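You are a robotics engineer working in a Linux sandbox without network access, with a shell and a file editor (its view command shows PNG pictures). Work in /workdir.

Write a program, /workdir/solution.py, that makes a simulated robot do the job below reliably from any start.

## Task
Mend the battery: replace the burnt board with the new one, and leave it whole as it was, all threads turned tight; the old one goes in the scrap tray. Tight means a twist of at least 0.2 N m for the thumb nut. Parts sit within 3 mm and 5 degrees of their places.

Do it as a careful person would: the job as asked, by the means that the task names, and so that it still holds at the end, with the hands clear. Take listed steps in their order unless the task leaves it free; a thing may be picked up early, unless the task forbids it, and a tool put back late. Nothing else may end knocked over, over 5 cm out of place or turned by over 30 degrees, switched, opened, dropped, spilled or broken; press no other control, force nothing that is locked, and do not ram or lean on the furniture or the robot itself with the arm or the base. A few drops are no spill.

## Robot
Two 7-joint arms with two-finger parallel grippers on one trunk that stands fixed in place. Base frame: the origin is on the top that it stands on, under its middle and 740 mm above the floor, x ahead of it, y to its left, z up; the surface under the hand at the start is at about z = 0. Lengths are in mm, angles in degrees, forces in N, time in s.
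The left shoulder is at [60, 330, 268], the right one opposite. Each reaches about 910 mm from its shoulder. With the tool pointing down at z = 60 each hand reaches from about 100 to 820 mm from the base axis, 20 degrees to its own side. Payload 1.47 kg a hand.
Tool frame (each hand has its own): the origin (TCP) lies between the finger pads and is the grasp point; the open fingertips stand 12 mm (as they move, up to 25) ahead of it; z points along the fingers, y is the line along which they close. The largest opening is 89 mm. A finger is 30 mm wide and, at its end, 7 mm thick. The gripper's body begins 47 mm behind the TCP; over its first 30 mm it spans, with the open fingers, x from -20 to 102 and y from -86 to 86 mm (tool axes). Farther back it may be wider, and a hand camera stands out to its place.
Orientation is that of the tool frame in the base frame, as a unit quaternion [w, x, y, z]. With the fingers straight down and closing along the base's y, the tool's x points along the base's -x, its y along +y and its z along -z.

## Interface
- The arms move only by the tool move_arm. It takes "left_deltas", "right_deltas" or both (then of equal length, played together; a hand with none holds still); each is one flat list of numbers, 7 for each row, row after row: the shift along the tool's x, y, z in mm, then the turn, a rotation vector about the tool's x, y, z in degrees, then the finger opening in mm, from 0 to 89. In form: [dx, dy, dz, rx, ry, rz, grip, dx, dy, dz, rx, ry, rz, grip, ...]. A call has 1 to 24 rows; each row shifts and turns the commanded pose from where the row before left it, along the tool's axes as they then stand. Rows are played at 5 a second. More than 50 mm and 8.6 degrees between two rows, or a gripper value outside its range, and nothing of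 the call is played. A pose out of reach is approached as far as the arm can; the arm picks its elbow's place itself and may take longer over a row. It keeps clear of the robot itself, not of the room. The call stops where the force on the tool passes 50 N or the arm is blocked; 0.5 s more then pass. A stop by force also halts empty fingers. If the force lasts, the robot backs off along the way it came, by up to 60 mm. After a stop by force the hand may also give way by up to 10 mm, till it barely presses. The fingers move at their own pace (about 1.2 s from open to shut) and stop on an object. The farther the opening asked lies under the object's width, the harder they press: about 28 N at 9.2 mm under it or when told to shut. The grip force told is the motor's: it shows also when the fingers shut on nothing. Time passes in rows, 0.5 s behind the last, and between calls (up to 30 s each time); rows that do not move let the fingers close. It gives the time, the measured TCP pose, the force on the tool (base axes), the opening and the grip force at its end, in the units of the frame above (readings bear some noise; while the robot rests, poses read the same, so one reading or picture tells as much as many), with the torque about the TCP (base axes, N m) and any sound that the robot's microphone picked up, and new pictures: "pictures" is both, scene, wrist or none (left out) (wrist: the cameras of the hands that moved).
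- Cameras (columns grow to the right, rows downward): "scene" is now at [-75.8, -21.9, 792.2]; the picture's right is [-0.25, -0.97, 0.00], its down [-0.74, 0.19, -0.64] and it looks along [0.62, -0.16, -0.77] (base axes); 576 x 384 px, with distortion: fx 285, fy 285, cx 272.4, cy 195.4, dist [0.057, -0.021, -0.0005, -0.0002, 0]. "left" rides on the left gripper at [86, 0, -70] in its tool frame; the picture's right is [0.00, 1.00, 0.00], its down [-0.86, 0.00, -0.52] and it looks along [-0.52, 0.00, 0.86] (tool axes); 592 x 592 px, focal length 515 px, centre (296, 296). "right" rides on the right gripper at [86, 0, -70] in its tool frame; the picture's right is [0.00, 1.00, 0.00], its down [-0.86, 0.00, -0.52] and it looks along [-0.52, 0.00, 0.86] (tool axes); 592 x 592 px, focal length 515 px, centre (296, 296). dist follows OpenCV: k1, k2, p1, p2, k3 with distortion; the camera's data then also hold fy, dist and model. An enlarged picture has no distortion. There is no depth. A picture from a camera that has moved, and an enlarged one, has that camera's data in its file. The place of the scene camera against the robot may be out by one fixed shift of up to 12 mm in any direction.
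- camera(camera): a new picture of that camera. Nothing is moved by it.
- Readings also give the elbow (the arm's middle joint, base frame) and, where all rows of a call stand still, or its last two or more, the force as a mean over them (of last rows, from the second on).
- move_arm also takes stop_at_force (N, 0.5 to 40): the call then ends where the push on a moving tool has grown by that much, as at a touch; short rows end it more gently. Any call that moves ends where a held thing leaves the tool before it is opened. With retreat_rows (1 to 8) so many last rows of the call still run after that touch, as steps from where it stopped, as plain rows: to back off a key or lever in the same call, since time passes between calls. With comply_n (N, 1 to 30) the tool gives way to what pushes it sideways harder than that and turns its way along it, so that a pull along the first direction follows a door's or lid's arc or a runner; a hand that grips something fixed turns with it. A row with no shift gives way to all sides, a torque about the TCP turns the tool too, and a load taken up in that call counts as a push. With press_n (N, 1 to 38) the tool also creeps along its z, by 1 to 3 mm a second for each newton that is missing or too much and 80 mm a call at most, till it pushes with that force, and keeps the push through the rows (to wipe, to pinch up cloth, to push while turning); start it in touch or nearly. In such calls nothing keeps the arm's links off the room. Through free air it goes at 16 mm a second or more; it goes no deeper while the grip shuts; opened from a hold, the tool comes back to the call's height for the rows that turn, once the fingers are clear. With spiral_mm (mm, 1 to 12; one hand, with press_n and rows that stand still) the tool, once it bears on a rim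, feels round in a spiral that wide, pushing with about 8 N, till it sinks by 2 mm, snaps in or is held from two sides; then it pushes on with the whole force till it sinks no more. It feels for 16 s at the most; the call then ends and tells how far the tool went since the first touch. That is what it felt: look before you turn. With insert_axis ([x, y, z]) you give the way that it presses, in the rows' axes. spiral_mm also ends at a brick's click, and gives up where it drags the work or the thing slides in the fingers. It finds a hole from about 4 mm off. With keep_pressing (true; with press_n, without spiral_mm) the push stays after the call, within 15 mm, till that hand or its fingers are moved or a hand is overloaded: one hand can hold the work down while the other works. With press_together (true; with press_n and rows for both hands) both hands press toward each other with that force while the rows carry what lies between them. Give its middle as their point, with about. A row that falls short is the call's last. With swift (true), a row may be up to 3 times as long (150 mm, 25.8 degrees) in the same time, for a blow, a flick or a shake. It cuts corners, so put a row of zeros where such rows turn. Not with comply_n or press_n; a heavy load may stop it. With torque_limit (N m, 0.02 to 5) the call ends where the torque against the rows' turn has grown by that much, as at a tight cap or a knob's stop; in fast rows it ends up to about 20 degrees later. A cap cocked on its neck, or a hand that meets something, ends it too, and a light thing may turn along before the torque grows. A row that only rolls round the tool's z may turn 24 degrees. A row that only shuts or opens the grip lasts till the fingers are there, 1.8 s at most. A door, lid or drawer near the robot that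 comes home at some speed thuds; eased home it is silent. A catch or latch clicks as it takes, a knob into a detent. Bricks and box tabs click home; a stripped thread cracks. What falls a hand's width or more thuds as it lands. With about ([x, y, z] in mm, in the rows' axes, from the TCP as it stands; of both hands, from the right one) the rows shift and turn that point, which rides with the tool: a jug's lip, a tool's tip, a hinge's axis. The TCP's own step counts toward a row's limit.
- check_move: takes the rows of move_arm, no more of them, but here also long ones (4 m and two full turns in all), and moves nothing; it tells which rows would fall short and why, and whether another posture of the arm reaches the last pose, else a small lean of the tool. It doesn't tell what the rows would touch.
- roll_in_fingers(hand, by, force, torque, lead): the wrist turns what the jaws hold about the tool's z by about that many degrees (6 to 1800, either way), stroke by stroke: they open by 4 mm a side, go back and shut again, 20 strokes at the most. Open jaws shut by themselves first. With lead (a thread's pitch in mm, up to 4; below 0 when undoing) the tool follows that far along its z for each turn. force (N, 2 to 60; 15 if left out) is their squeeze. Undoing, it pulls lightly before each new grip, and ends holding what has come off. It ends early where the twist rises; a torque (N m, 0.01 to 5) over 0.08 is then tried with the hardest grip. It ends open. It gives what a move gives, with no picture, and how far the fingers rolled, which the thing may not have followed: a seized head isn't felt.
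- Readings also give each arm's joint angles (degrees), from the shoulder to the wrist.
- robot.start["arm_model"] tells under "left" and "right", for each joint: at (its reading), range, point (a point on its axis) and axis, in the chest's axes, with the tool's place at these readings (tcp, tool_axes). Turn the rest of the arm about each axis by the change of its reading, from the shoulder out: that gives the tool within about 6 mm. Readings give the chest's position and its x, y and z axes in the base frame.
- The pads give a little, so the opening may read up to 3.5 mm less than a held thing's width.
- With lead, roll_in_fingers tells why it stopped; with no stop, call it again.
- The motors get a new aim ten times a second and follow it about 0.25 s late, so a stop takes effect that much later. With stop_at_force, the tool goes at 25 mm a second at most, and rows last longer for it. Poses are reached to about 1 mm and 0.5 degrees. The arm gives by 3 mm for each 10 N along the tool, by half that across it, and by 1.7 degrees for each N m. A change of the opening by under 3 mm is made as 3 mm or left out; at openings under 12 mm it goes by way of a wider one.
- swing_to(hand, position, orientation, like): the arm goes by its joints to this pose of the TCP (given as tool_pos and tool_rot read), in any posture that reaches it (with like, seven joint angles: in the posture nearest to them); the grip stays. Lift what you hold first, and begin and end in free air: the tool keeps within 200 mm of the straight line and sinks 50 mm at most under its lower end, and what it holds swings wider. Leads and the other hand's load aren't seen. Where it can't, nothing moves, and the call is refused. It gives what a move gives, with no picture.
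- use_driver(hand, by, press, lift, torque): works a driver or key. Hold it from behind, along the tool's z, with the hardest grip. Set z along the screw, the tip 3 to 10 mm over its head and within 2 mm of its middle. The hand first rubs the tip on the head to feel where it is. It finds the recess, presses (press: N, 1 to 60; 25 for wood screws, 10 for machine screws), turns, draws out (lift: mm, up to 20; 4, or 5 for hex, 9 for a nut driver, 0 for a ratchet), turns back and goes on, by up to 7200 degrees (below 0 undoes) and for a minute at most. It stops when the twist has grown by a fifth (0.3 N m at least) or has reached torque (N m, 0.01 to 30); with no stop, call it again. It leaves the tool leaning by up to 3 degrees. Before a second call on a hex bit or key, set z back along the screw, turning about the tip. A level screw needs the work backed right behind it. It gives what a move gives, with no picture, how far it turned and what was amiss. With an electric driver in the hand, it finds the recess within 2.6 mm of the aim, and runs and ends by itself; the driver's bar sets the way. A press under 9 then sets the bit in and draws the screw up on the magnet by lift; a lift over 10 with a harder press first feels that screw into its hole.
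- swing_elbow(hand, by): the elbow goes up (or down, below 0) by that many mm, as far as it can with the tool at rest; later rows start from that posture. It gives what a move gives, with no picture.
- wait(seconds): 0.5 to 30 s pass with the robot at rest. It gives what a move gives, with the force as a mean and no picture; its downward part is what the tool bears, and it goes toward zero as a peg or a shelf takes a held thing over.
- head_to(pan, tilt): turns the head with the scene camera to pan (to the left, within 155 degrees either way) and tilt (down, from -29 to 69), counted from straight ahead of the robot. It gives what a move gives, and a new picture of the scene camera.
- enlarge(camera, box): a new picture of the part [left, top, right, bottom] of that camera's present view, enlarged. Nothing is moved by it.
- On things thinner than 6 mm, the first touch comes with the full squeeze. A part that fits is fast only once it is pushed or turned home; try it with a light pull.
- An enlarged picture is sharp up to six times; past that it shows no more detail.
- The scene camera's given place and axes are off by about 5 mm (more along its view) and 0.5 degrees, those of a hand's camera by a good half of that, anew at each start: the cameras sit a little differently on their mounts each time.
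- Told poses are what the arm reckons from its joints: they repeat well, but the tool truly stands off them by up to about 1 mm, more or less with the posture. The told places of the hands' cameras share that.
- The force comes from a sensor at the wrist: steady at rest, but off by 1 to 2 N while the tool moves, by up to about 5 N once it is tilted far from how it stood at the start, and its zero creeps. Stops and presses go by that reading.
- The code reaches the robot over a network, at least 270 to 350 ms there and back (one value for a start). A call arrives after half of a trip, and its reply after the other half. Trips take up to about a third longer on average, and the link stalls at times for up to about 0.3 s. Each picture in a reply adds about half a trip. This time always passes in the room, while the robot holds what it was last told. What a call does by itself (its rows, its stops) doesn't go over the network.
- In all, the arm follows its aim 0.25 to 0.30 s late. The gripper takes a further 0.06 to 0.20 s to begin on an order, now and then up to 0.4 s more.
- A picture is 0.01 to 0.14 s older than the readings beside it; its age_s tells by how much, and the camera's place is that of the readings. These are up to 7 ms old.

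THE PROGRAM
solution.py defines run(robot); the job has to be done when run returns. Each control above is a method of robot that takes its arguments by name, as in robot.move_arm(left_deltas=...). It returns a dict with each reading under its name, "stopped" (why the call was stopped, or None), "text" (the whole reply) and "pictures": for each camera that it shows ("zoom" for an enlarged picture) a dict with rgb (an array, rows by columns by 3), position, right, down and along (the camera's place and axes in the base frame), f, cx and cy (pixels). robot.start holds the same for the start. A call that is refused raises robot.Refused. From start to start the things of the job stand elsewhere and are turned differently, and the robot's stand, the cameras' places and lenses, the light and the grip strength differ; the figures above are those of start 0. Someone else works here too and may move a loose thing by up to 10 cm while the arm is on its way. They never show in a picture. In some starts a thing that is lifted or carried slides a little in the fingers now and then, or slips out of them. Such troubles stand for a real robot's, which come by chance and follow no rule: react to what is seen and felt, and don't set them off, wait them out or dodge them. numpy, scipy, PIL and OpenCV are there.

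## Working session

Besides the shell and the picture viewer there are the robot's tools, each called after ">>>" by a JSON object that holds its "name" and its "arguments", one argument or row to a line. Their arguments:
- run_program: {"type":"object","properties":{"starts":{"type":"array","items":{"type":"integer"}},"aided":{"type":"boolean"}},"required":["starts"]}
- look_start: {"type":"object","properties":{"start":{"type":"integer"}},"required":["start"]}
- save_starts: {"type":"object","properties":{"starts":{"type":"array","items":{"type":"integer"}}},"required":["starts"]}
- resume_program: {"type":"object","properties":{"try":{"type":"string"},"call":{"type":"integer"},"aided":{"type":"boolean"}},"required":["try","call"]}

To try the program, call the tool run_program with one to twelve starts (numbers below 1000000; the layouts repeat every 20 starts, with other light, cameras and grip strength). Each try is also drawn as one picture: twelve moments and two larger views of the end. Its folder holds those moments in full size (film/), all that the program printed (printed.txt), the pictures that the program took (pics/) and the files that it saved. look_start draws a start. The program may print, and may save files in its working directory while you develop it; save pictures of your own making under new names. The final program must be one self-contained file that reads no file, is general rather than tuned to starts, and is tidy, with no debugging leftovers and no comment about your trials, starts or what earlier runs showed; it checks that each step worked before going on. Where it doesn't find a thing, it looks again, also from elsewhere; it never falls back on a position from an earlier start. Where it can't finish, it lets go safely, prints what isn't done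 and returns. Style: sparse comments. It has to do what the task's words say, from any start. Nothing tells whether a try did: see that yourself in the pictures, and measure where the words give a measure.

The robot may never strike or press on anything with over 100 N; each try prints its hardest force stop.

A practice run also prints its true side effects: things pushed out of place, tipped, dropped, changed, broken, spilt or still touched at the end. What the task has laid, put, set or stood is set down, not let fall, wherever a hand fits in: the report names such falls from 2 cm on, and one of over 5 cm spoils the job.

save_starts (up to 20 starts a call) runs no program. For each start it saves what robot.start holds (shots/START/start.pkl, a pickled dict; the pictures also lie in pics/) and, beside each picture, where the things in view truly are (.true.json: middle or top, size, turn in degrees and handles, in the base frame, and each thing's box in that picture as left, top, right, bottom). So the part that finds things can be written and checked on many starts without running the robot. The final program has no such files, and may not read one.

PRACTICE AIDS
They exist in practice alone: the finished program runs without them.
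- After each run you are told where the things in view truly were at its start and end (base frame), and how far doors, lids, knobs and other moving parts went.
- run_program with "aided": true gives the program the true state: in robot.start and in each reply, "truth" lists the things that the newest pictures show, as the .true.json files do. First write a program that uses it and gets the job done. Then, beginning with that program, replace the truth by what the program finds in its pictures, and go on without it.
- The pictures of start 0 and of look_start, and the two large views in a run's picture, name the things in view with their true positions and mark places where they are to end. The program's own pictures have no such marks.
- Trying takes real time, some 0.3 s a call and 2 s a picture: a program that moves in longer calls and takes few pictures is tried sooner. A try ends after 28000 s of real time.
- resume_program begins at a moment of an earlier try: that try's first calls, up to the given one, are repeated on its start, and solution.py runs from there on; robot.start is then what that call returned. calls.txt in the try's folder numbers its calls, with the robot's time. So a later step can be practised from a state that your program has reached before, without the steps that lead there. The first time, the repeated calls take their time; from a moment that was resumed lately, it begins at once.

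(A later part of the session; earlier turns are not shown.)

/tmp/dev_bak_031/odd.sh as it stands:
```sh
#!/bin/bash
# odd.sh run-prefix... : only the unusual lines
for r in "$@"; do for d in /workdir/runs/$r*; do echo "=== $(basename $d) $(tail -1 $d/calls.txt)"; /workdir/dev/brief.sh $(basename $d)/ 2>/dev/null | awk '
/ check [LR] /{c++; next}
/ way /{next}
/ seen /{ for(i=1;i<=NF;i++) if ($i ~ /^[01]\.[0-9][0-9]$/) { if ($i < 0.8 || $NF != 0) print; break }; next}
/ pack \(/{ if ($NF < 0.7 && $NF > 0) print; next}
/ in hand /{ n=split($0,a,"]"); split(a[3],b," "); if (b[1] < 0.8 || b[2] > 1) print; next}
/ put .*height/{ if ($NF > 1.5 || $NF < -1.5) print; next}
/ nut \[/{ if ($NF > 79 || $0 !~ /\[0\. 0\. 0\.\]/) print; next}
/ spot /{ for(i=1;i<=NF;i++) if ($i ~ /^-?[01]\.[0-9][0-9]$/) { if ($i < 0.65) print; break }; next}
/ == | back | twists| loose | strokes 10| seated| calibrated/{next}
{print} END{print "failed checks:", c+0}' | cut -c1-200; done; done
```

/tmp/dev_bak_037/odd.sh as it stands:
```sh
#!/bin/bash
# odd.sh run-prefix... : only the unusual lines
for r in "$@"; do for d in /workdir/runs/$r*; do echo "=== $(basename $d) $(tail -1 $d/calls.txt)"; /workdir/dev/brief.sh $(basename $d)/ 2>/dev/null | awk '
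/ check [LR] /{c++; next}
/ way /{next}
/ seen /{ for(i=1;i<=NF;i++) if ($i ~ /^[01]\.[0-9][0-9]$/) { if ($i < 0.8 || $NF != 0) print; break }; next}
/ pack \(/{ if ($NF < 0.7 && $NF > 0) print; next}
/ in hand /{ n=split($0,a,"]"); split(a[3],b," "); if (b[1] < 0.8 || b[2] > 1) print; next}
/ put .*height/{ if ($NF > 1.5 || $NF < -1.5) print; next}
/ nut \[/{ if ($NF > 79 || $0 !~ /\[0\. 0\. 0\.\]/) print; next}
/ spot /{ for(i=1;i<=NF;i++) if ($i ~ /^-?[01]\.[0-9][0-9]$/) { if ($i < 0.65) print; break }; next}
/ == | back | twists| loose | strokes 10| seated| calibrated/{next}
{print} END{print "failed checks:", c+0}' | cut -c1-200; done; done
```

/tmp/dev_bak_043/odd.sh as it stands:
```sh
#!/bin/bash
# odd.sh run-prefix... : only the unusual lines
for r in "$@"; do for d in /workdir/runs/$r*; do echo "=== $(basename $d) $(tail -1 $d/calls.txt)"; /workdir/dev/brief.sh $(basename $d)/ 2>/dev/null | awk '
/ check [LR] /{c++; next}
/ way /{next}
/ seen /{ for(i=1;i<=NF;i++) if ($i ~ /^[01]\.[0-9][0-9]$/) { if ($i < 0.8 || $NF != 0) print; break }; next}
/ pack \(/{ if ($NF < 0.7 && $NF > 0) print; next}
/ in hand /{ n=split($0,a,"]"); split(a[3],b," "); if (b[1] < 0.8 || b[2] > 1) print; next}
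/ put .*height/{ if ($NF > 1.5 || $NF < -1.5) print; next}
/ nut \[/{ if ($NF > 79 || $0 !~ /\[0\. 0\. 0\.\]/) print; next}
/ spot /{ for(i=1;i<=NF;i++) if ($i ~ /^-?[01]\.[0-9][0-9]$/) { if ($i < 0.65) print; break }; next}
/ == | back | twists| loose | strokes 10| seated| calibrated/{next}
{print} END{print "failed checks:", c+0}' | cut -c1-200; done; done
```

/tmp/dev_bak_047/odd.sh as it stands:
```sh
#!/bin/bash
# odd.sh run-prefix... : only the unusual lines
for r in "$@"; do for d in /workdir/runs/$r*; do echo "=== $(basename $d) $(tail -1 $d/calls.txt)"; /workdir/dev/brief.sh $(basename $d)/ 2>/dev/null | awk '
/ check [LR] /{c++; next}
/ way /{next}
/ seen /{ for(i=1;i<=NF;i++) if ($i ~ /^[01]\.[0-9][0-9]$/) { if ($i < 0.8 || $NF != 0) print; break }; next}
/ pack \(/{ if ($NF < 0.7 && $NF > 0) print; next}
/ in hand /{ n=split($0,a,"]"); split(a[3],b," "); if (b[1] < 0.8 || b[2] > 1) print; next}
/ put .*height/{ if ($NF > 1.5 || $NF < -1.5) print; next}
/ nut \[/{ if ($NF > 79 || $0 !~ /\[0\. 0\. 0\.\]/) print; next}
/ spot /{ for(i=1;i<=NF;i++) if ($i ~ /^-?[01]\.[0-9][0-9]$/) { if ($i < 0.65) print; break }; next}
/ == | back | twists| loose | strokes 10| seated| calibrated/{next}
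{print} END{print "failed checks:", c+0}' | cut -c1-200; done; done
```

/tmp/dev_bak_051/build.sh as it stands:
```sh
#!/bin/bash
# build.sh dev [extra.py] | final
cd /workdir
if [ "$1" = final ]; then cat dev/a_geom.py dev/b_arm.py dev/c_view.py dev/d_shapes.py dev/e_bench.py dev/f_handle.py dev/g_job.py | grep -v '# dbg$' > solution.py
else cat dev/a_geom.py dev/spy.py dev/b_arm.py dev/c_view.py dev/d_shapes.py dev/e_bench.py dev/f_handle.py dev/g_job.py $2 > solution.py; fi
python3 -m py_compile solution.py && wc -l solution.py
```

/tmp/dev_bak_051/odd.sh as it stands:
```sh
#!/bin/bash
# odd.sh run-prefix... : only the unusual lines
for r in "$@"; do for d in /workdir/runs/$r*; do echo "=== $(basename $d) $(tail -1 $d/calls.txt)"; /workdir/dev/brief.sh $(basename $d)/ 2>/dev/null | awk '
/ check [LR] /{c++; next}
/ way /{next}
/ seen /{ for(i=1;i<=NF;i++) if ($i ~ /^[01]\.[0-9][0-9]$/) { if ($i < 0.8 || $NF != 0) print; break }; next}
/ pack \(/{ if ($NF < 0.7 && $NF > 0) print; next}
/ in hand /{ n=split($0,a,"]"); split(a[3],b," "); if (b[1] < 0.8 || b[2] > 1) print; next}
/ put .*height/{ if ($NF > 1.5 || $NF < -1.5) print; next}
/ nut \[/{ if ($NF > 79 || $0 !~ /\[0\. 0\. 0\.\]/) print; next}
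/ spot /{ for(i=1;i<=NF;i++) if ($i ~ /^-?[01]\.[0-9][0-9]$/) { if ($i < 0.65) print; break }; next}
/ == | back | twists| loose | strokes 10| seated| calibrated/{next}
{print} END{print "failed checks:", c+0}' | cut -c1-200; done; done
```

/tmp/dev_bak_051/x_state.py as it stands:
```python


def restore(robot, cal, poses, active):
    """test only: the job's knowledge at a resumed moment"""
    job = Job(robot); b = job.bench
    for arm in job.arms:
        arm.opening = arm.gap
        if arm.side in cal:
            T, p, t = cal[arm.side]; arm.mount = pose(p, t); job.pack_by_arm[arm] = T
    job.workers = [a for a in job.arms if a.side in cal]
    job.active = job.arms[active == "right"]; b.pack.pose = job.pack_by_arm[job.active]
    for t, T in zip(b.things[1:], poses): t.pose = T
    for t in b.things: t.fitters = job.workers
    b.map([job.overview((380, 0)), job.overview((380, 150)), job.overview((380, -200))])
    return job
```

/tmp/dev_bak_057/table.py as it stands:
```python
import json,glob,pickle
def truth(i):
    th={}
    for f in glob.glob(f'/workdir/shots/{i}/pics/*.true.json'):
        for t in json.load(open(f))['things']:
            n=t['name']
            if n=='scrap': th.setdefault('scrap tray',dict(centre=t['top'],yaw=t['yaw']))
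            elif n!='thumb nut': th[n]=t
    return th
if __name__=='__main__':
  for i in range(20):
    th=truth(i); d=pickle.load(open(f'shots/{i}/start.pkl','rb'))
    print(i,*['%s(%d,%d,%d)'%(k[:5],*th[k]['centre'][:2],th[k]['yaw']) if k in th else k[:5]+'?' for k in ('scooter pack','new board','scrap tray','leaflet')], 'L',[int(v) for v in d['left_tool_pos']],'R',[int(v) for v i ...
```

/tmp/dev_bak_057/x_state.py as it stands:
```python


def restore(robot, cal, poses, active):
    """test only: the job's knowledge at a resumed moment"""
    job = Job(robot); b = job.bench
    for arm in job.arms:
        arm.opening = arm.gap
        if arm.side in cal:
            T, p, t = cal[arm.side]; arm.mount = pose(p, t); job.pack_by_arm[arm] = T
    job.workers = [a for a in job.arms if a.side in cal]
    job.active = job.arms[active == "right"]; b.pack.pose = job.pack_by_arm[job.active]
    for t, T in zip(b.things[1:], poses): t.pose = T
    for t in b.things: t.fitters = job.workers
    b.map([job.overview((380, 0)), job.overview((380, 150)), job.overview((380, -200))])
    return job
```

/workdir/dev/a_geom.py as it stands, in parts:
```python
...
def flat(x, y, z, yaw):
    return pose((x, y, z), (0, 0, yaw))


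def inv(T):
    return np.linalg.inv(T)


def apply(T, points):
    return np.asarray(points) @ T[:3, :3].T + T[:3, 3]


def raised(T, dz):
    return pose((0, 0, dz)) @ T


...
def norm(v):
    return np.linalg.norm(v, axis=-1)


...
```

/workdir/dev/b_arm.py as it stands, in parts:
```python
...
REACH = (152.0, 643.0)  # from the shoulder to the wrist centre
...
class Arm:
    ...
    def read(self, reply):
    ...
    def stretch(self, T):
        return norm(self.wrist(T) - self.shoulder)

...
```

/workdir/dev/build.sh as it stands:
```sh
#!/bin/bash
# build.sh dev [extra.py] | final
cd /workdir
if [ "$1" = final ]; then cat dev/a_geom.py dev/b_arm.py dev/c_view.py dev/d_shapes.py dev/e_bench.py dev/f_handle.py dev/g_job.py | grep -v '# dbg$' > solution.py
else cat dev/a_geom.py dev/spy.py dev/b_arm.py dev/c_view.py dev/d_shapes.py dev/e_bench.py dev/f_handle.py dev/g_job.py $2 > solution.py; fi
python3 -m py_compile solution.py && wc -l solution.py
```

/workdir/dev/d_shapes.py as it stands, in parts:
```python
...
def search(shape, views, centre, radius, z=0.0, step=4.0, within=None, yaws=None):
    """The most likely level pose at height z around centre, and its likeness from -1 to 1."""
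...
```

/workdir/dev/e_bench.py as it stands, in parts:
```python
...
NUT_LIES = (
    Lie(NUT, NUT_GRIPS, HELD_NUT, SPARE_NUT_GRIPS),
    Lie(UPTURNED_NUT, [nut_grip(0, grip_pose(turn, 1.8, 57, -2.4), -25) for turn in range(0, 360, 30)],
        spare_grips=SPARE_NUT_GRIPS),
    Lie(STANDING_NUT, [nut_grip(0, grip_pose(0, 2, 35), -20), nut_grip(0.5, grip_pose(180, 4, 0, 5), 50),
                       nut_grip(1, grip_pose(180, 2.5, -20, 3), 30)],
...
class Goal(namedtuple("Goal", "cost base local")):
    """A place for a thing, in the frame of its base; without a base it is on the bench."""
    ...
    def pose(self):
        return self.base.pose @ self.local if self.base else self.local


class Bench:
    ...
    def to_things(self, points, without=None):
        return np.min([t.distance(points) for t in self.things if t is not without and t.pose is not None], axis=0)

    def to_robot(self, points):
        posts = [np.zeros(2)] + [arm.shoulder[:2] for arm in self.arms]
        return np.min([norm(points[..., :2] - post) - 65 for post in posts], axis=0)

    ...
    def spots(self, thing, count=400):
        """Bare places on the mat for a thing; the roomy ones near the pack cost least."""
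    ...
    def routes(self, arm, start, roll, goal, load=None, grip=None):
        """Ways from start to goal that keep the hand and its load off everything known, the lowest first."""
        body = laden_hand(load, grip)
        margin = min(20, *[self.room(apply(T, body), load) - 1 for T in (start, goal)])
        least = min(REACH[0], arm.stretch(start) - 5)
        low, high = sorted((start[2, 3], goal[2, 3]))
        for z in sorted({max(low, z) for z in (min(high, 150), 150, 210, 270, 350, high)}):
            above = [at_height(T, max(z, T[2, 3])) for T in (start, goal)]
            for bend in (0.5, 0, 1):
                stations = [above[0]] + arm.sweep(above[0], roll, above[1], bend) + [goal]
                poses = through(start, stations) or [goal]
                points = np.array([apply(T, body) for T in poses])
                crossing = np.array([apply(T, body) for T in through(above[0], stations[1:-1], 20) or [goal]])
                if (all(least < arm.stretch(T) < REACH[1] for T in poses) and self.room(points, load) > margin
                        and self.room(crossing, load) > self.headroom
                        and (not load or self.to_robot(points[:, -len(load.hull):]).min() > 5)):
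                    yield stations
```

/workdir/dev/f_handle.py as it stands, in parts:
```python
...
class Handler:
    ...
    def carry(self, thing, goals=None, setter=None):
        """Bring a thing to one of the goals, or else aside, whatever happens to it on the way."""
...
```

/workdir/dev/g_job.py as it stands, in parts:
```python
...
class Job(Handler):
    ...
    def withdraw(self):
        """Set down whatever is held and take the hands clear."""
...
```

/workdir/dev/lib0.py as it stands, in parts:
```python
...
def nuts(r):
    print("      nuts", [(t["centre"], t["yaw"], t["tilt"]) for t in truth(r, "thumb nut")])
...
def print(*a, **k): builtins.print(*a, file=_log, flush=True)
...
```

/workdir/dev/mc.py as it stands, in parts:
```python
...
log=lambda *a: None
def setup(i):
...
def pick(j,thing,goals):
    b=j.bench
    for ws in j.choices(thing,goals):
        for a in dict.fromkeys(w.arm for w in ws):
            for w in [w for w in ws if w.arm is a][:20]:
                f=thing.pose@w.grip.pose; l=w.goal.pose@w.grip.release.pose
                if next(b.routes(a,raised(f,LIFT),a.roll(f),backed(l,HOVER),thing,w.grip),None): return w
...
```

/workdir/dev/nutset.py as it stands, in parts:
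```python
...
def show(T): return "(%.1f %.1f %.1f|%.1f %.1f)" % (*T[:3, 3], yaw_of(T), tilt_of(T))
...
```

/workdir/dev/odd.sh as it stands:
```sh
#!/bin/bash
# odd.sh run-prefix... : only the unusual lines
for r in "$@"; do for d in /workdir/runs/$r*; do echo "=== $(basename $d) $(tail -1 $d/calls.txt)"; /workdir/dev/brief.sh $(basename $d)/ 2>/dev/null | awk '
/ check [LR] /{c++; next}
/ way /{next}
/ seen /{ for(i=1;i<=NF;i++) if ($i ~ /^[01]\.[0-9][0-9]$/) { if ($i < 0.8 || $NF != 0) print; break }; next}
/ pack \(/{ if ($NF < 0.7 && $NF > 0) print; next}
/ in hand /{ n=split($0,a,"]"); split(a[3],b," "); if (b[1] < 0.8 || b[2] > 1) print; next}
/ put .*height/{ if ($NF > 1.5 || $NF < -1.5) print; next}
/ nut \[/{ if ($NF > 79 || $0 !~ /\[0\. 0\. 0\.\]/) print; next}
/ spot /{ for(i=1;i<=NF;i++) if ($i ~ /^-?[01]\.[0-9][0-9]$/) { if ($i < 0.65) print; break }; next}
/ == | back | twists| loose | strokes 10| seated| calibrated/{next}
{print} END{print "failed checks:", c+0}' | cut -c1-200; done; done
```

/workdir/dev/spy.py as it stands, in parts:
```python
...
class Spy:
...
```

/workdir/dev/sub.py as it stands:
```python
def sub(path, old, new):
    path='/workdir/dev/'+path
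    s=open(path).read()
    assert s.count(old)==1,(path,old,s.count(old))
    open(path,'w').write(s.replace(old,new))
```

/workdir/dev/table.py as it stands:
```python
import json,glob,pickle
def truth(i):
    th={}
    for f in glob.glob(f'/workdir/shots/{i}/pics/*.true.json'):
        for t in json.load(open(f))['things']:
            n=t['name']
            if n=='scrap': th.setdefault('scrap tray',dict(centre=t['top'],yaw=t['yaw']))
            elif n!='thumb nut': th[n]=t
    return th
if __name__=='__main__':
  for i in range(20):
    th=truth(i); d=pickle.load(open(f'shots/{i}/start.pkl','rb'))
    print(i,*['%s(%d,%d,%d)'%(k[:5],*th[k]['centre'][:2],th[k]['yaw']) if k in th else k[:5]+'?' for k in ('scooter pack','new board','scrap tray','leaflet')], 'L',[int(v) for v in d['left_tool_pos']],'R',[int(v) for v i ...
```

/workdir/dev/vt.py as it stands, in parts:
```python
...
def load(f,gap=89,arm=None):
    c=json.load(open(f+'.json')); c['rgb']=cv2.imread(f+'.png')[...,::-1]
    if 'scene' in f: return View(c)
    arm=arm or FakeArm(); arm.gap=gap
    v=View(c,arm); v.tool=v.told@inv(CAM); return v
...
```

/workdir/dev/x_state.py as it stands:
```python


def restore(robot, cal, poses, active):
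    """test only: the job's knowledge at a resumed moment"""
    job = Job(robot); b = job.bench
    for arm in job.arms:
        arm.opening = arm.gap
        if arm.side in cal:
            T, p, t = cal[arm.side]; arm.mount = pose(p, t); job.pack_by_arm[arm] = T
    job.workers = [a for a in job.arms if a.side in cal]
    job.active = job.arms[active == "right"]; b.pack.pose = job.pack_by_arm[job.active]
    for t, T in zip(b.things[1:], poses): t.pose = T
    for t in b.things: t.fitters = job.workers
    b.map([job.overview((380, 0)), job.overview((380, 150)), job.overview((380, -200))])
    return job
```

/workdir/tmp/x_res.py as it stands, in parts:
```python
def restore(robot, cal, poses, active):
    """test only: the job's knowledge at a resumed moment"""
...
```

```bash
cd /workdir && for r in 453 457; do echo == $r; grep -v "sight " runs/062_start$r/log.txt | grep -v "check [LR] ok" | grep -B9 -A6 -m1 "MISSING" | cut -c1-230; done
```

```text
== 453
      T (thumbn,[259,-40,85],66,0)
#119 move_ R  t275 n24 g13.0 p[258.9,-40.5,105.8] yaw175.6 tilt0.2 q[51,-10,4,151,1,39,-120] F[0.2,0.7,-0.4] Mz0.00 gap25.6/28 
      T (thumbn,[259,-41,87],-54,0)
#120 move_ R {'stop_at_force': 5} t276 n4 g13.0 p[258.8,-40.9,113.9] yaw175.5 tilt0.3 q[51,-12,4,150,1,41,-120] F[-0.3,0.3,-0.3] Mz0.00 gap25.6/28 
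      T (thumbn,[259,-41,95],-54,0)
#121 move_ R  t278 n2 g13.0 p[258.6,-40.6,153.8] yaw175.5 tilt0.3 q[51,-17,4,147,1,49,-121] F[-0.2,-0.1,-0.2] Mz0.00 gap25.6/28 
      T (thumbn,[259,-41,135],-54,0)
#123 move_ R  t284 n24 g13.0 p[339.2,279.0,148.8] yaw0.3 tilt0.3 q[68,45,-4,63,3,70,63] F[0.0,0.0,0.1] Mz0.00 gap13.2/0 heard: thud / stopped in row 24 (right hand): the held thing left the tool; the commanded pose is now the meas
      T (newboa,[241,285,8],-113,0) (thumbn,[189,364,15],78,124)
   MISSING thumb nut
#124 move_ R  t286 n2 g13.0 p[339.6,278.9,189.3] yaw0.3 tilt0.1 q[67,44,-4,58,3,76,63] F[-0.1,-0.2,-0.3] Mz0.00 gap13.2/0 
      T (thumbn,[125,549,13],84,90)
#126 move_ R  t288 n3 g89.0 p[338.8,278.8,240.5] yaw0.5 tilt0.4 q[67,45,-4,49,3,85,63] F[0.1,-0.1,0.6] Mz0.00 gap74.4/0 
      T (thumbn,[139,735,-379],-88,94)
#127 move_ R {'pictures': 'wrist'} t288 n1 g89.0 p[338.7,278.6,239.9] yaw0.5 tilt0.2 q[67,45,-4,49,3,85,63] F[-0.4,0.3,0.2] Mz0.00 gap88.3/0 heard: thud, thud
      T (thumbn,[152,863,-727],90,89)
== 457
      T (thumbn,[260,-240,85],61,0)
#358 move_ L  t579 n24 g13.0 p[259.8,-239.6,107.3] yaw49.1 tilt0.3 q[73,32,-3,92,2,54,118] F[0.7,0.0,-0.3] Mz0.00 gap25.2/28 
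      T (thumbn,[260,-240,87],-59,0)
#359 move_ L {'stop_at_force': 5} t580 n4 g13.0 p[260.4,-239.7,115.3] yaw49.1 tilt0.3 q[73,31,-3,92,2,55,118] F[-0.3,-0.5,-0.4] Mz0.00 gap25.2/28 
      T (thumbn,[260,-240,95],-59,0)
#360 move_ L  t582 n2 g13.0 p[259.9,-240.1,155.4] yaw49.0 tilt0.2 q[73,29,-3,89,2,61,118] F[-0.2,-0.5,-0.6] Mz0.00 gap25.2/28 
      T (thumbn,[260,-240,135],-59,0)
#362 move_ L  t586 n13 g13.0 p[140.9,61.9,96.9] yaw-0.5 tilt0.1 q[75,-24,-2,164,-1,40,74] F[-0.1,-0.6,0.2] Mz0.00 gap12.2/0 heard: thud / stopped in row 13 (left hand): the held thing left the tool; the commanded pose is now the m
      T (thumbn,[96,56,8],-62,180)
   MISSING thumb nut
#363 move_ L  t587 n2 g13.0 p[141.1,62.0,137.1] yaw-0.5 tilt0.2 q[75,-31,-2,161,-1,49,73] F[-0.2,-0.4,-0.2] Mz0.00 gap12.2/0 
#365 move_ L  t590 n6 g89.0 p[140.8,61.9,240.2] yaw-0.5 tilt0.1 q[75,-39,-1,148,-1,70,73] F[0.0,-0.4,0.1] Mz0.01 gap88.5/0 
#366 move_ L {'pictures': 'wrist'} t590 n1 g89.0 p[140.8,62.0,239.8] yaw-0.5 tilt0.2 q[75,-39,-1,148,-1,70,73] F[-0.1,0.0,0.5] Mz0.00 gap88.5/0 
   seen thumb nut 1.00 (96.7 56.5 0.0|0.0 0.0) 1
   way thumb nut left 3.3 grip -150/57 (140.0 80.0 0.0|-0.1 0.0) rolls 120 -55 stretch 223 240 z 92
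#368 move_ L  t601 n24 g60.0 p[156.3,91.2,149.8] yaw-149.9 tilt57.0 q[105,-74,-86,158,-21,62,-88] F[-0.6,-1.7,-0.3] Mz-0.17 gap59.5/0 
```

```bash
cd /workdir && grep -v "sight " runs/062_start457/log.txt | grep -v "check [LR] ok" | grep -A60 -m1 "MISSING" | cut -c1-250 | tail -56; dev/odd.sh 062_start457 | head -30 | cut -c1-170
```

```text
   way thumb nut left 3.3 grip -150/57 (140.0 80.0 0.0|-0.1 0.0) rolls 120 -55 stretch 223 240 z 92
#368 move_ L  t601 n24 g60.0 p[156.3,91.2,149.8] yaw-149.9 tilt57.0 q[105,-74,-86,158,-21,62,-88] F[-0.6,-1.7,-0.3] Mz-0.17 gap59.5/0 
#369 move_ L  t603 n4 g60.0 p[156.3,91.0,65.2] yaw-149.8 tilt57.1 q[113,-70,-105,158,-30,52,-96] F[-0.7,-0.8,-0.6] Mz-0.07 gap59.5/0 
#370 move_ L {'pictures': 'wrist'} t604 n1 g60.0 p[156.3,91.0,65.4] yaw-149.9 tilt57.2 q[113,-70,-105,158,-30,52,-96] F[-0.5,-1.0,-0.8] Mz-0.10 gap59.5/0 
   seen thumb nut 0.90 (95.8 55.8 0.1|-0.0 0.0) 1
   way thumb nut left 3.3 grip -150/57 (140.0 80.0 0.0|-0.1 0.0) rolls 120 -55 stretch 223 240 z 92
#372 move_ L  t606 n2 g36.0 p[130.5,76.3,47.5] yaw-149.8 tilt57.1 q[118,-70,-110,160,-34,45,-94] F[-0.4,-1.4,-0.3] Mz-0.15 gap35.7/0 
      T (thumbn,[14,69,8],-71,180)
#373 move_ L {'stop_at_force': 8} t609 n9 g36.0 p[104.6,61.0,27.9] yaw-149.9 tilt57.2 q[126,-69,-117,161,-38,36,-92] F[-0.4,-1.1,-0.7] Mz-0.12 gap35.7/0 
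      T (thumbn,[12,69,8],-71,180)
#374 move_ L  t611 n1 g13.2 p[104.4,61.0,27.9] yaw-149.9 tilt57.2 q[126,-69,-117,161,-38,36,-92] F[-0.5,-1.3,-0.6] Mz-0.13 gap13.6/0 
#375 move_ L  t612 n1 g36.0 p[104.4,61.0,27.8] yaw-149.9 tilt57.2 q[126,-69,-117,161,-38,36,-92] F[-0.3,-1.5,-0.6] Mz-0.16 gap35.7/0 
#376 move_ L  t614 n3 g36.0 p[155.2,90.6,65.9] yaw-149.9 tilt57.2 q[113,-70,-105,158,-30,52,-96] F[-0.7,-1.4,-1.0] Mz-0.13 gap35.7/0 
   MISSING thumb nut
#377 move_ L  t615 n2 g36.0 p[155.8,90.3,106.1] yaw-150.0 tilt57.0 q[108,-71,-96,159,-25,57,-93] F[-0.3,-1.3,-0.9] Mz-0.14 gap35.7/0 
#378 swing L {'by': 300} t617 n0 g p[155.6,90.3,106.0] yaw-149.7 tilt57.1 q[95,-11,-66,157,41,66,-148] F[-0.8,-1.1,-0.6] Mz-0.09 gap35.7/0 left hand out of reach, approached as far as the arm can: row 1
#380 move_ L  t621 n14 g89.0 p[95.7,55.4,240.1] yaw163.1 tilt0.0 q[84,-40,-1,149,-1,70,-113] F[-0.2,-0.6,-0.1] Mz0.00 gap88.9/0 
#381 move_ L {'pictures': 'wrist'} t622 n1 g89.0 p[95.4,56.2,240.1] yaw163.1 tilt0.1 q[84,-40,-1,149,-1,70,-113] F[-0.1,-0.6,-0.1] Mz0.00 gap88.9/0 
   seen thumb nut 0.21 (213.1 -44.1 6.0|-1.3 26.6) 2
#383 move_ L  t629 n24 g89.0 p[95.5,55.8,239.8] yaw-17.1 tilt0.2 q[40,-48,32,147,24,77,40] F[-0.3,-0.6,-0.1] Mz0.01 gap88.9/0 
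#384 move_ L  t632 n9 g89.0 p[95.5,56.3,240.0] yaw43.3 tilt0.1 q[26,-57,41,146,34,83,91] F[0.1,-0.8,-0.2] Mz0.01 gap88.9/0 
#385 move_ L {'pictures': 'wrist'} t633 n1 g89.0 p[95.5,56.3,240.0] yaw43.2 tilt0.1 q[26,-57,41,146,33,83,91] F[-0.1,-0.6,-0.3] Mz0.00 gap88.9/0 
   seen thumb nut 1.00 (11.9 69.1 0.0|0.0 0.0) 1
   way thumb nut left 7.8 grip -30/57 (140.0 80.0 0.0|-0.1 0.0) rolls -122 -55 stretch 226 240 z None
   way thumb nut left 7.9 grip -180/57 (140.0 80.0 0.0|-0.1 0.0) rolls 125 -55 stretch 256 240 z None
   way thumb nut left 8.3 grip -30/57 (160.0 80.0 0.0|-0.1 0.0) rolls -122 -52 stretch 226 253 z None
   way thumb nut left 8.4 grip -180/57 (160.0 80.0 0.0|-0.1 0.0) rolls 125 -52 stretch 256 253 z None
   way thumb nut left 8.6 grip 0/57 (140.0 80.0 0.0|-0.1 0.0) rolls -132 -55 stretch 320 240 z None
   way thumb nut left 9.1 grip 0/57 (160.0 80.0 0.0|-0.1 0.0) rolls -132 -52 stretch 320 253 z None
   way thumb nut left 9.5 grip -150/57 (140.0 80.0 0.0|-0.1 0.0) rolls 119 -55 stretch 157 240 z None
   way thumb nut left 9.6 grip 150/57 (140.0 80.0 0.0|-0.1 0.0) rolls 136 -55 stretch 345 240 z None
   way thumb nut left 10.0 grip -150/57 (160.0 80.0 0.0|-0.1 0.0) rolls 119 -52 stretch 157 253 z None
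   way thumb nut left 10.1 grip 150/57 (160.0 80.0 0.0|-0.1 0.0) rolls 136 -52 stretch 345 253 z None
   way thumb nut left 10.9 grip 30/57 (140.0 80.0 0.0|-0.1 0.0) rolls -146 -55 stretch 393 240 z None
   way thumb nut left 11.4 grip 30/57 (160.0 80.0 0.0|-0.1 0.0) rolls -146 -52 stretch 393 253 z None
   way thumb nut left 12.8 grip 120/57 (140.0 80.0 0.0|-0.1 0.0) rolls 151 -55 stretch 409 240 z None
   way thumb nut left 13.3 grip 120/57 (160.0 80.0 0.0|-0.1 0.0) rolls 151 -52 stretch 409 253 z None
   way thumb nut left 21.9 grip -30/40 (360.0 220.0 0.0|-90.1 0.0) rolls -110 122 stretch 190 315 z None
   way thumb nut left 22.0 grip -30/40 (380.0 220.0 0.0|-90.1 0.0) rolls -110 122 stretch 190 334 z None
   way thumb nut left 22.0 grip -30/20 (360.0 220.0 0.0|-90.1 0.0) rolls -90 113 stretch 174 271 z None
   way thumb nut left 22.1 grip -30/20 (380.0 220.0 0.0|-90.1 0.0) rolls -90 114 stretch 174 290 z None
   way thumb nut left 22.1 grip 180/40 (360.0 240.0 0.0|-90.1 0.0) rolls 115 -127 stretch 215 325 z None
   way thumb nut left 22.2 grip 180/40 (20.0 160.0 0.0|179.9 0.0) rolls 115 -138 stretch 215 201 z None
   way thumb nut left 22.4 grip 180/20 (240.0 80.0 0.0|179.9 0.0) rolls 99 -71 stretch 188 191 z None
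   way thumb nut left 22.4 grip 180/20 (360.0 220.0 0.0|-90.1 0.0) rolls 99 -122 stretch 188 285 z None
   way thumb nut right 8.3 grip -150/57 (140.0 80.0 0.0|-0.1 0.0) rolls -128 67 stretch 472 376 z None
   way thumb nut right 8.8 grip -150/57 (160.0 80.0 0.0|-0.1 0.0) rolls -128 65 stretch 472 385 z None
   way thumb nut right 8.9 grip -180/57 (140.0 80.0 0.0|-0.1 0.0) rolls -114 67 stretch 372 376 z None
   way thumb nut right 9.4 grip -180/57 (160.0 80.0 0.0|-0.1 0.0) rolls -114 65 stretch 372 385 z None
   way thumb nut right 9.5 grip 0/57 (140.0 80.0 0.0|-0.1 0.0) rolls 120 67 stretch 420 376 z None
   way thumb nut right 10.0 grip 0/57 (160.0 80.0 0.0|-0.1 0.0) rolls 120 65 stretch 420 385 z None
   way thumb nut right 10.2 grip 150/57 (140.0 80.0 0.0|-0.1 0.0) rolls -103 67 stretch 266 376 z None
   way thumb nut right 10.7 grip 150/57 (160.0 80.0 0.0|-0.1 0.0) rolls -103 65 stretch 266 385 z None
   way thumb nut right 10.7 grip 30/57 (140.0 80.0 0.0|-0.1 0.0) rolls 108 67 stretch 313 376 z None
   way thumb nut right 10.8 grip 60/57 (140.0 80.0 0.0|-0.1 0.0) rolls 98 67 stretch 221 376 z None
   way thumb nut right 11.2 grip 30/57 (160.0 80.0 0.0|-0.1 0.0) rolls 108 65 stretch 313 385 z None
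=== 062_start457 400 667.6 s check_move
#1 spot scrap tray 0.14 (724.0 -216.0 0.0|7.6 0.0)
#349 0.04 -0. 0.02 0.02 0.02 0.01]
#362 move_ L t586 n13 g13.0 p[140.9,61.9,96.9] yaw-0.5 tilt0.1 q[75,-24,-2,164,-1,40,74] F[-0.1,-0.6,0.2] Mz0.00 gap12.2/0 heard: thud / stopped in row 13 (left hand): th
#362 MISSING thumb nut
#366 seen thumb nut 1.00 (96.7 56.5 0.0|0.0 0.0) 1
#370 seen thumb nut 0.90 (95.8 55.8 0.1|-0.0 0.0) 1
#376 MISSING thumb nut
#381 seen thumb nut 0.21 (213.1 -44.1 6.0|-1.3 26.6) 2
#385 seen thumb nut 1.00 (11.9 69.1 0.0|0.0 0.0) 1
#400 step()
#400 self.carry(nut)
#400 raise Trouble(f"no hand can bring the {thing.name} to its place")
#400 <run_path>.Trouble: no hand can bring the thumb nut to its place
failed checks: 12
```

```bash
cd /workdir && grep -E "calibrated|back |spot " runs/062_start444/log.txt runs/062_start457/log.txt | cut -c1-170; grep -E "^#18[3-6] " runs/062_start444/log.txt | cut -c1-150; cat dev/mc.py; cat tmp/picks.py; cd dev; python3 - <<'E'
from sub import sub
sub('e_bench.py','''        least = min(REACH[0], arm.stretch(start) - 5)
''','''        least = min(REACH[0], arm.stretch(start) - 5)
        hull = apply(inv(grip.pose), load.hull) if load else None
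        berth = load and min(5, self.to_robot(apply(start, hull)).min() - 1)
''')
sub('e_bench.py','''                        and (not load or self.to_robot(points[:, -len(load.hull):]).min() > 5)):''','''                        and (not load or self.to_robot(points[:, -len(hull):]).min() > berth)):''')
E
```

```text
runs/062_start444/log.txt:   spot pack 0.98 (266.7 23.0 0.0|-91.3 0.0)
runs/062_start444/log.txt:   back 468.2874075532865 ['left', 'right']
runs/062_start444/log.txt:   spot leaflet 0.96 (572.0 -8.0 0.0|-80.6 0.0)
runs/062_start444/log.txt:   spot scrap tray 0.99 (276.0 -256.0 0.0|99.3 0.0)
runs/062_start444/log.txt:   spot new board 0.90 (51.7 216.7 0.0|-149.9 0.0)
runs/062_start444/log.txt:   calibrated left (259.6 10.4 0.0|-90.0 0.0) 0.94 [-1.86 -0.    1.63] [ 0.19 -0.13  0.12]
runs/062_start444/log.txt:   calibrated right (260.4 10.5 0.1|-90.0 0.0) 0.96 [ 0.86 -1.03  5.91] [ 0.31  0.05 -0.38]
runs/062_start444/log.txt:Traceback (most recent call last):
runs/062_start457/log.txt:   spot pack 0.84 (251.3 -145.7 0.0|-91.3 0.0)
runs/062_start457/log.txt:   back 471.60380539570804 ['left', 'right']
runs/062_start457/log.txt:   spot leaflet 0.95 (452.0 -128.0 0.0|-94.1 0.0)
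runs/062_start457/log.txt:   spot scrap tray 0.14 (724.0 -216.0 0.0|7.6 0.0)
runs/062_start457/log.txt:   spot new board 0.91 (190.3 208.0 0.0|25.5 0.0)
runs/062_start457/log.txt:   spot scrap tray 0.88 (172.0 -464.0 0.0|76.4 0.0)
runs/062_start457/log.txt:   calibrated right (259.5 -139.9 0.1|-89.9 0.0) 0.92 [ 2.1  -0.62  4.35] [-0.2  -0.44 -0.5 ]
runs/062_start457/log.txt:   calibrated left (260.1 -140.1 -0.0|-90.0 0.0) 0.95 [-0.89  0.29 -0.06] [-0.21  0.17 -0.03]
runs/062_start457/log.txt:Traceback (most recent call last):
#183 move_ L  t397 n1 g25.0 p[269.5,-267.9,33.2] yaw-78.6 tilt0.5 q[68,45,3,84,-3,50,-5] F[-0.4,-0.2,-0.4] Mz0.00 gap24.7/0 
#184 move_ L  t399 n3 g25.0 p[268.6,-268.6,103.6] yaw-78.6 tilt0.3 q[68,39,3,82,-3,59,-5] F[-0.3,0.3,-0.5] Mz0.00 gap24.7/0 
#185 move_ L  t400 n1 g60.0 p[268.9,-268.4,103.4] yaw-78.6 tilt0.3 q[68,39,3,82,-3,59,-5] F[0.1,0.3,-0.1] Mz0.00 gap60.0/0 
#186 move_ L {'pictures': 'wrist'} t402 n1 g60.0 p[268.8,-268.4,103.3] yaw-78.6 tilt0.3 q[68,39,3,82,-3,59,-5] F[-0.3,0.3,-0.3] Mz0.00 gap60.0/0 
"""offline planner Monte-Carlo for dropped nuts"""
import sys,pickle,os,time
os.chdir('/workdir/tmp'); exec(compile(open('/workdir/solution.py').read(),'/workdir/solution.py','exec'))
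sys.path.insert(0,'/workdir/dev'); from table import truth
log=lambda *a: None
def setup(i):
    class R:
        start=pickle.load(open(f'/workdir/shots/{i}/start.pkl','rb')); Refused=KeyError
    j=Job(R); b=j.bench; th=truth(i)
    th.setdefault('new board',dict(centre=(170,464),yaw=20)); th.setdefault('scrap tray',dict(centre=(250,-420),yaw=-90)); th.setdefault('leaflet',dict(centre=(730,205),yaw=0))
    for t,n in ((b.pack,'scooter pack'),(b.tray,'scrap tray'),(b.new,'new board'),(b.leaflet,'leaflet')): t.pose=flat(*th[n]['centre'][:2],0,th[n]['yaw'])
    p=R.start['pictures']; b.map([View(p[a.side],a) for a in j.arms]+[View(p['scene'])]); j.lay_out_pack()
    b.back=470
    loc=apply(inv(b.pack.pose),GROUND); b.free|=(b.to_things(GROUND)>10)&(b.to_robot(GROUND)>0)&(norm(loc)<380)&(loc[...,1]>-330)&(loc[...,1]<200)
    j.workers=[a for a in j.arms if b.to_back(a.shoulder)>ELBOW_ROOM] or j.arms
    for t in b.things: t.fitters=j.workers
    st=np.array([[j.stud_strain(a,x) for x in STUDS_X] for a in j.workers]); j.active=j.workers[int(np.argmin(st.sum(1)))]
    return j,b
def pick(j,thing,goals):
    b=j.bench
    for ws in j.choices(thing,goals):
        for a in dict.fromkeys(w.arm for w in ws):
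            for w in [w for w in ws if w.arm is a][:20]:
                f=thing.pose@w.grip.pose; l=w.goal.pose@w.grip.release.pose
                if next(b.routes(a,raised(f,LIFT),a.roll(f),backed(l,HOVER),thing,w.grip),None): return w
def desc(w): return '%s %.1f grip %.0f/%.0f -> %s'%(w.arm.side[0],w.cost,yaw_of(w.grip.pose),tilt_of(w.grip.pose)*np.sign(w.grip.pose[2,0]),show(w.goal.pose))
if __name__=='__main__':
    j,b=setup(7); nut=b.nuts[0]; nut.adopt(flat(337.2,104.4,0,90.6),nut.lies[2]); j.active=j.arms[0]
    sp=b.spots(nut); print(len(sp),sorted({tuple(s.pose[:2,3].astype(int).tolist()) for s in sp}))
    for a in j.arms:
        for g in nut.lie.grips:
            T=nut.pose@g.pose
            print(a.side,show(T),'eff %.1f cramp %.1f roll %.0f str %.0f room %.0f'%(j.effort(a,nut,g,nut.pose),b.cramp(nut,g),a.roll(T),a.stretch(T),b.room(apply(T,hand(36.)),nut)),[round(c,1) for c,_ in j.ranked(a,nut,g.release,sp,2)])
    print(desc(pick(j,nut,sp)))
import sys; sys.path.insert(0,'/workdir/dev')
from mc import *
import mc
for i in range(20):
    j,b=setup(i); out=[]
    for thing,goals in ((b.nuts[0],None),(b.hatch,None),(b.old,j.scrap_goals()),(b.new,[Goal(0,b.pack,j.seat)])):
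        if thing in b.nuts: continue
        w=pick(j,thing,goals or b.spots(thing)); out.append(desc(w) if w else 'NONE')
    print(i,' | '.join(out),[round(j.stud_strain(a,x),1) for a in j.workers for x in STUDS_X],flush=True)
```

```bash
cd /workdir && dev/build.sh dev && python3 - <<'E'
import glob,re,numpy as np,sys
sys.path.insert(0,'dev')
from table import truth
nums=lambda s:[float(x) for x in re.findall(r'-?\d+\.?\d*',s)]
E=[]
for f in sorted(glob.glob('runs/0[3-6]*/log.txt')):
    i=int(re.search(r'start(\d+)',f)[1])%20; th=truth(i)
    L=open(f).read().split('== measure')[0].split('\n')
    p=[nums(l) for l in L if 'spot pack' in l]; b=[nums(l) for l in L if 'spot new board' in l]
    if not p or not b or 'new board' not in th or len(b[-1])<3: continue
    pe=np.array(p[-1][1:3])-th['scooter pack']['centre'][:2]; be=np.array(b[-1][1:3])-th['new board']['centre'][:2]
    E.append((i,np.linalg.norm(be),np.linalg.norm(be-pe)))
E=np.array(E); print(len(E),'plain',np.percentile(E[:,1],[50,90,100]),'corrected',np.percentile(E[:,2],[50,90,100]))
for i in range(20):
    e=E[E[:,0]==i]
    if len(e): print(i,len(e),e[:,1:].mean(0).round(1),e[:,1:].max(0).round(1))
E
cat > tmp/mc_new.py <<'E'
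import sys; sys.path.insert(0,'/workdir/dev')
from mc import *
from multiprocessing import Pool
def one(i):
    rng=np.random.default_rng(i); j,b=setup(i); P=b.new.pose; out=[]
    b.hatch.pose=pick(j,b.hatch,b.spots(b.hatch)).goal.pose; b.old.pose=raised(b.tray.pose,4)
    for n in b.nuts: n.pose=b.spots(n)[0].pose
    for k in range(14):
        for _ in range(50):
            r=15 if k<5 else rng.uniform(30,100); a=rng.uniform(0,6.28)
            b.new.pose=pose((r*np.cos(a),r*np.sin(a),0))@P@pose(turn=(0,0,rng.uniform(-1,1)*(5 if k<5 else 25)))
            h=apply(b.new.pose,b.new.hull)
            if k<5 or (b.to_things(h,b.new).min()>8 and b.to_robot(h).min()>0): break
        b.leaflet.margin=10; w=pick(j,b.new,[Goal(0,b.pack,j.seat)])
        if not w: b.leaflet.margin=0; w=pick(j,b.new,[Goal(0,b.pack,j.seat)])
        out.append(('%s%.0f'%(w.arm.side[0],w.cost)) if w else 'NONE'+show(b.new.pose))
    return '%d %s'%(i,' '.join(out))
with Pool(2) as p:
    for s in p.imap(one,range(20)): print(s,flush=True)
E
timeout 550 python3 tmp/mc_new.py
```

```text
1846 solution.py
148 plain [ 8.67695043 17.38486277 29.88277096] corrected [ 5.00698704  8.97506175 28.93596378]
0 7 [ 9.8 14.1] [23.7 28.9]
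1 9 [10.7  6. ] [17.2  9.2]
2 11 [11.5  4.8] [19.3  9. ]
3 6 [16.5  4.4] [23.9  6.7]
4 9 [8.1 5.4] [13.   7.6]
5 6 [12.2  3. ] [21.8  5.5]
6 6 [5.5 9. ] [ 7.7 24.3]
7 9 [9.5 3.9] [12.1  7.3]
8 7 [7.1 6.2] [12.4 17.3]
9 7 [13.4  4.6] [21.3  7.1]
10 7 [9.4 5.2] [13.9  8.7]
12 8 [10.7  6.1] [23.4 10.1]
13 8 [8.8 3.7] [18.5  5.3]
14 11 [12.6  5.3] [17.8 10. ]
15 7 [9.8 4.8] [14.9  9.3]
16 6 [8.  5.3] [29.9  8.1]
17 8 [9.2 5. ] [16.4  8.2]
18 9 [4.  9.2] [ 6.2 14.4]
19 7 [7.4 4.1] [11.  5.]
0 r0 r0 r0 r0 r0 r0 r1 r0 r0 r1 r1 r1 r2 r0
1 r1 r1 r1 r1 r1 r3 r2 r3 r2 r4 r2 r2 r2 r1
2 r4 r3 r5 r4 r5 r3 l4 r3 r3 r2 r5 r4 r5 r4
3 r2 r2 r2 r3 r2 r5 r2 r2 r4 r5 r2 r2 r2 r3
4 l7 l7 l7 l6 l7 l4 r4 r3 l7 l4 r4 l6 l5 r5
5 r0 r0 r0 r0 r0 r0 r0 r0 r0 r0 r0 r0 r0 r0
6 l5 l5 l6 l5 l5 l6 NONE(880.6 22.7 0.0|122.3 0.0) l4 l4 l2 NONE(888.1 152.2 0.0|126.3 0.0) l3 l2 l3
7 r1 r1 r1 r1 r1 r1 r2 r2 r2 r3 r1 r1 l2 r1
8 r1 r1 l0 r1 l0 r1 r2 r1 r1 r2 l0 r1 r1 r1
9 r3 r3 r3 r3 r2 r1 r3 r1 r4 r2 r3 r1 r1 r3
10 r2 r1 r1 r1 r1 r1 r2 r1 r3 r1 r1 r2 r1 r1
11 l4 l7 l4 l4 l5 l7 l3 l7 l5 l5 l3 l3 l3 l3
12 l5 l5 l5 l6 l5 l15 l7 r3 l2 r7 r6 r7 l3 r3
13 r1 r1 r1 r1 r1 l2 r2 r6 l1 r1 r1 r5 l2 r2
14 r4 r4 r5 r4 r5 r6 r3 r3 r3 r6 r6 r4 r7 r2
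15 r2 r4 r4 r2 r4 r5 r1 r1 r1 r2 r1 r3 r1 r1
16 r1 r1 r1 r1 r1 r1 r1 r1 r1 r1 r1 r1 r1 r1
17 r1 r1 r1 r1 r1 r1 r2 r1 r6 r4 r4 l0 r3 r1
18 l5 l4 l4 r5 r5 l2 r4 l1 l1 l5 r7 l5 r5 l4
19 r1 r2 r2 r1 r2 r7 r4 r5 r4 r1 r2 r1 r5 r4
```

```bash
cd /workdir && cat dev/x_state.py > tmp/x_res.py && cat >> tmp/x_res.py <<'E'


def run(robot):
    robot = Spy(robot)
    try:
        if robot.start["clock"] < 500:
            P = flat(259.6, 10.4, 0, -90)
            job = restore(robot, {"right": (flat(260.4, 10.5, 0, -90), (0.86, -1.03, 5.91), (0.31, 0.05, -0.38)), "left": (P, (-1.86, 0, 1.63), (0.19, -.13, .12))},
                          [flat(268, -262, 0, 101), flat(565, -20, 0, -80.6), flat(279, 260, 0, 0), flat(269, -268, 4, -79), flat(51.7, 216.7, 0, -149.9), flat(400, -100, 0, 0), flat(400, -20, 0, 0)], "right")
            job.carry(job.bench.new, [Goal(0, job.bench.pack, job.seat)])
        else:
            P = flat(260.1, -140.1, 0, -90)
            job = restore(robot, {"right": (flat(259.5, -139.9, 0, -89.9), (2.1, -0.62, 4.35), (-0.2, -0.44, -0.5)), "left": (P, (-0.89, .29, -.06), (-.21, .17, -.03))},
                          [flat(172, -472, 0, 76.4), flat(460, -122, 0, -94), P @ flat(30, 0, 68, 0), P @ flat(30, 0, 50, 0), flat(190, 208, 0, 25.5), flat(159, -120, 0, 0), flat(12, 69, 0, 0)], "left")
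            job.bench.nuts[1].lie = NUT_LIES[1]
            job.carry(job.bench.nuts[1])
        print("done")
    except Exception:
        log(traceback.format_exc()); print("failed")
    job.withdraw()
E
dev/build.sh dev tmp/x_res.py
```

```text
1881 solution.py
```

>>> {"name": "resume_program", "arguments": {
  "try": "062_start444",
  "call": 186,
  "aided": true
}}

```text
start 444: the program ran to its end; ended at 490 s after 119 calls; force stops 0; side effects: none; picture: runs/063_start444/film.png
truly, at the start (base frame, mm): new board middle [43.0, 207.0, 8.0], turned -151.0 degrees; service hatch middle [260.0, -20.0, 79.0], turned -90.0 degrees; thumb nut middle [260.0, 50.0, 79.0], turned -90.0 degrees; thumb nut middle [260.0, -90.0, 79.0], turned -90.0 degrees; scrap top [268.0, -262.0, 4.0], turned -79.0 degrees; scrap tray middle [268.0, -262.0, 15.0], turned -79.0 degrees; scooter pack middle [260.0, 10.0, 44.0], turned -90.0 degrees; leaflet middle [565.0, -12.0, 133.0], turned -78.0 degrees
truly, at the end (base frame, mm): new board middle [260.0, -20.0, 58.0], turned -90.0 degrees; service hatch middle [279.0, 260.0, 11.0], turned 0.0 degrees; thumb nut middle [400.0, -100.0, 8.0], turned 24.0 degrees; thumb nut middle [400.0, -20.0, 8.0], turned -137.0 degrees; burnt board middle [269.0, -268.0, 12.0], turned -79.0 degrees; scrap top [268.0, -262.0, 4.0], turned -79.0 degrees; scooter pack middle [260.0, 10.0, 44.0], turned -90.0 degrees; leaflet middle [565.0, -12.0, 133.0], turned -78.0 degrees; scrap tray middle [268.0, -262.0, 15.0], turned -79.0 degrees
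done
```

>>> {"name": "resume_program", "arguments": {
  "try": "062_start457",
  "call": 385,
  "aided": true
}}

```text
start 457: the program ran to its end; ended at 767 s after 260 calls; force stops 0; side effects: none; picture: runs/064_start457/film.png
truly, at the start (base frame, mm): new board middle [204.0, 217.0, 8.0], turned 25.0 degrees; service hatch middle [260.0, -170.0, 79.0], turned -90.0 degrees; thumb nut middle [260.0, -100.0, 79.0], turned -90.0 degrees; thumb nut middle [260.0, -240.0, 79.0], turned -90.0 degrees; leaflet middle [453.0, -125.0, 133.0], turned -96.0 degrees; scooter pack middle [260.0, -140.0, 44.0], turned -90.0 degrees
truly, at the end (base frame, mm): new board middle [204.0, 217.0, 8.0], turned 25.0 degrees; service hatch middle [260.0, -170.0, 79.0], turned -89.0 degrees; thumb nut middle [159.0, -120.0, 8.0], turned 71.0 degrees; thumb nut middle [12.0, 69.0, 8.0], turned -71.0 degrees; scrap top [170.0, -478.0, 4.0], turned -104.0 degrees
failed
```

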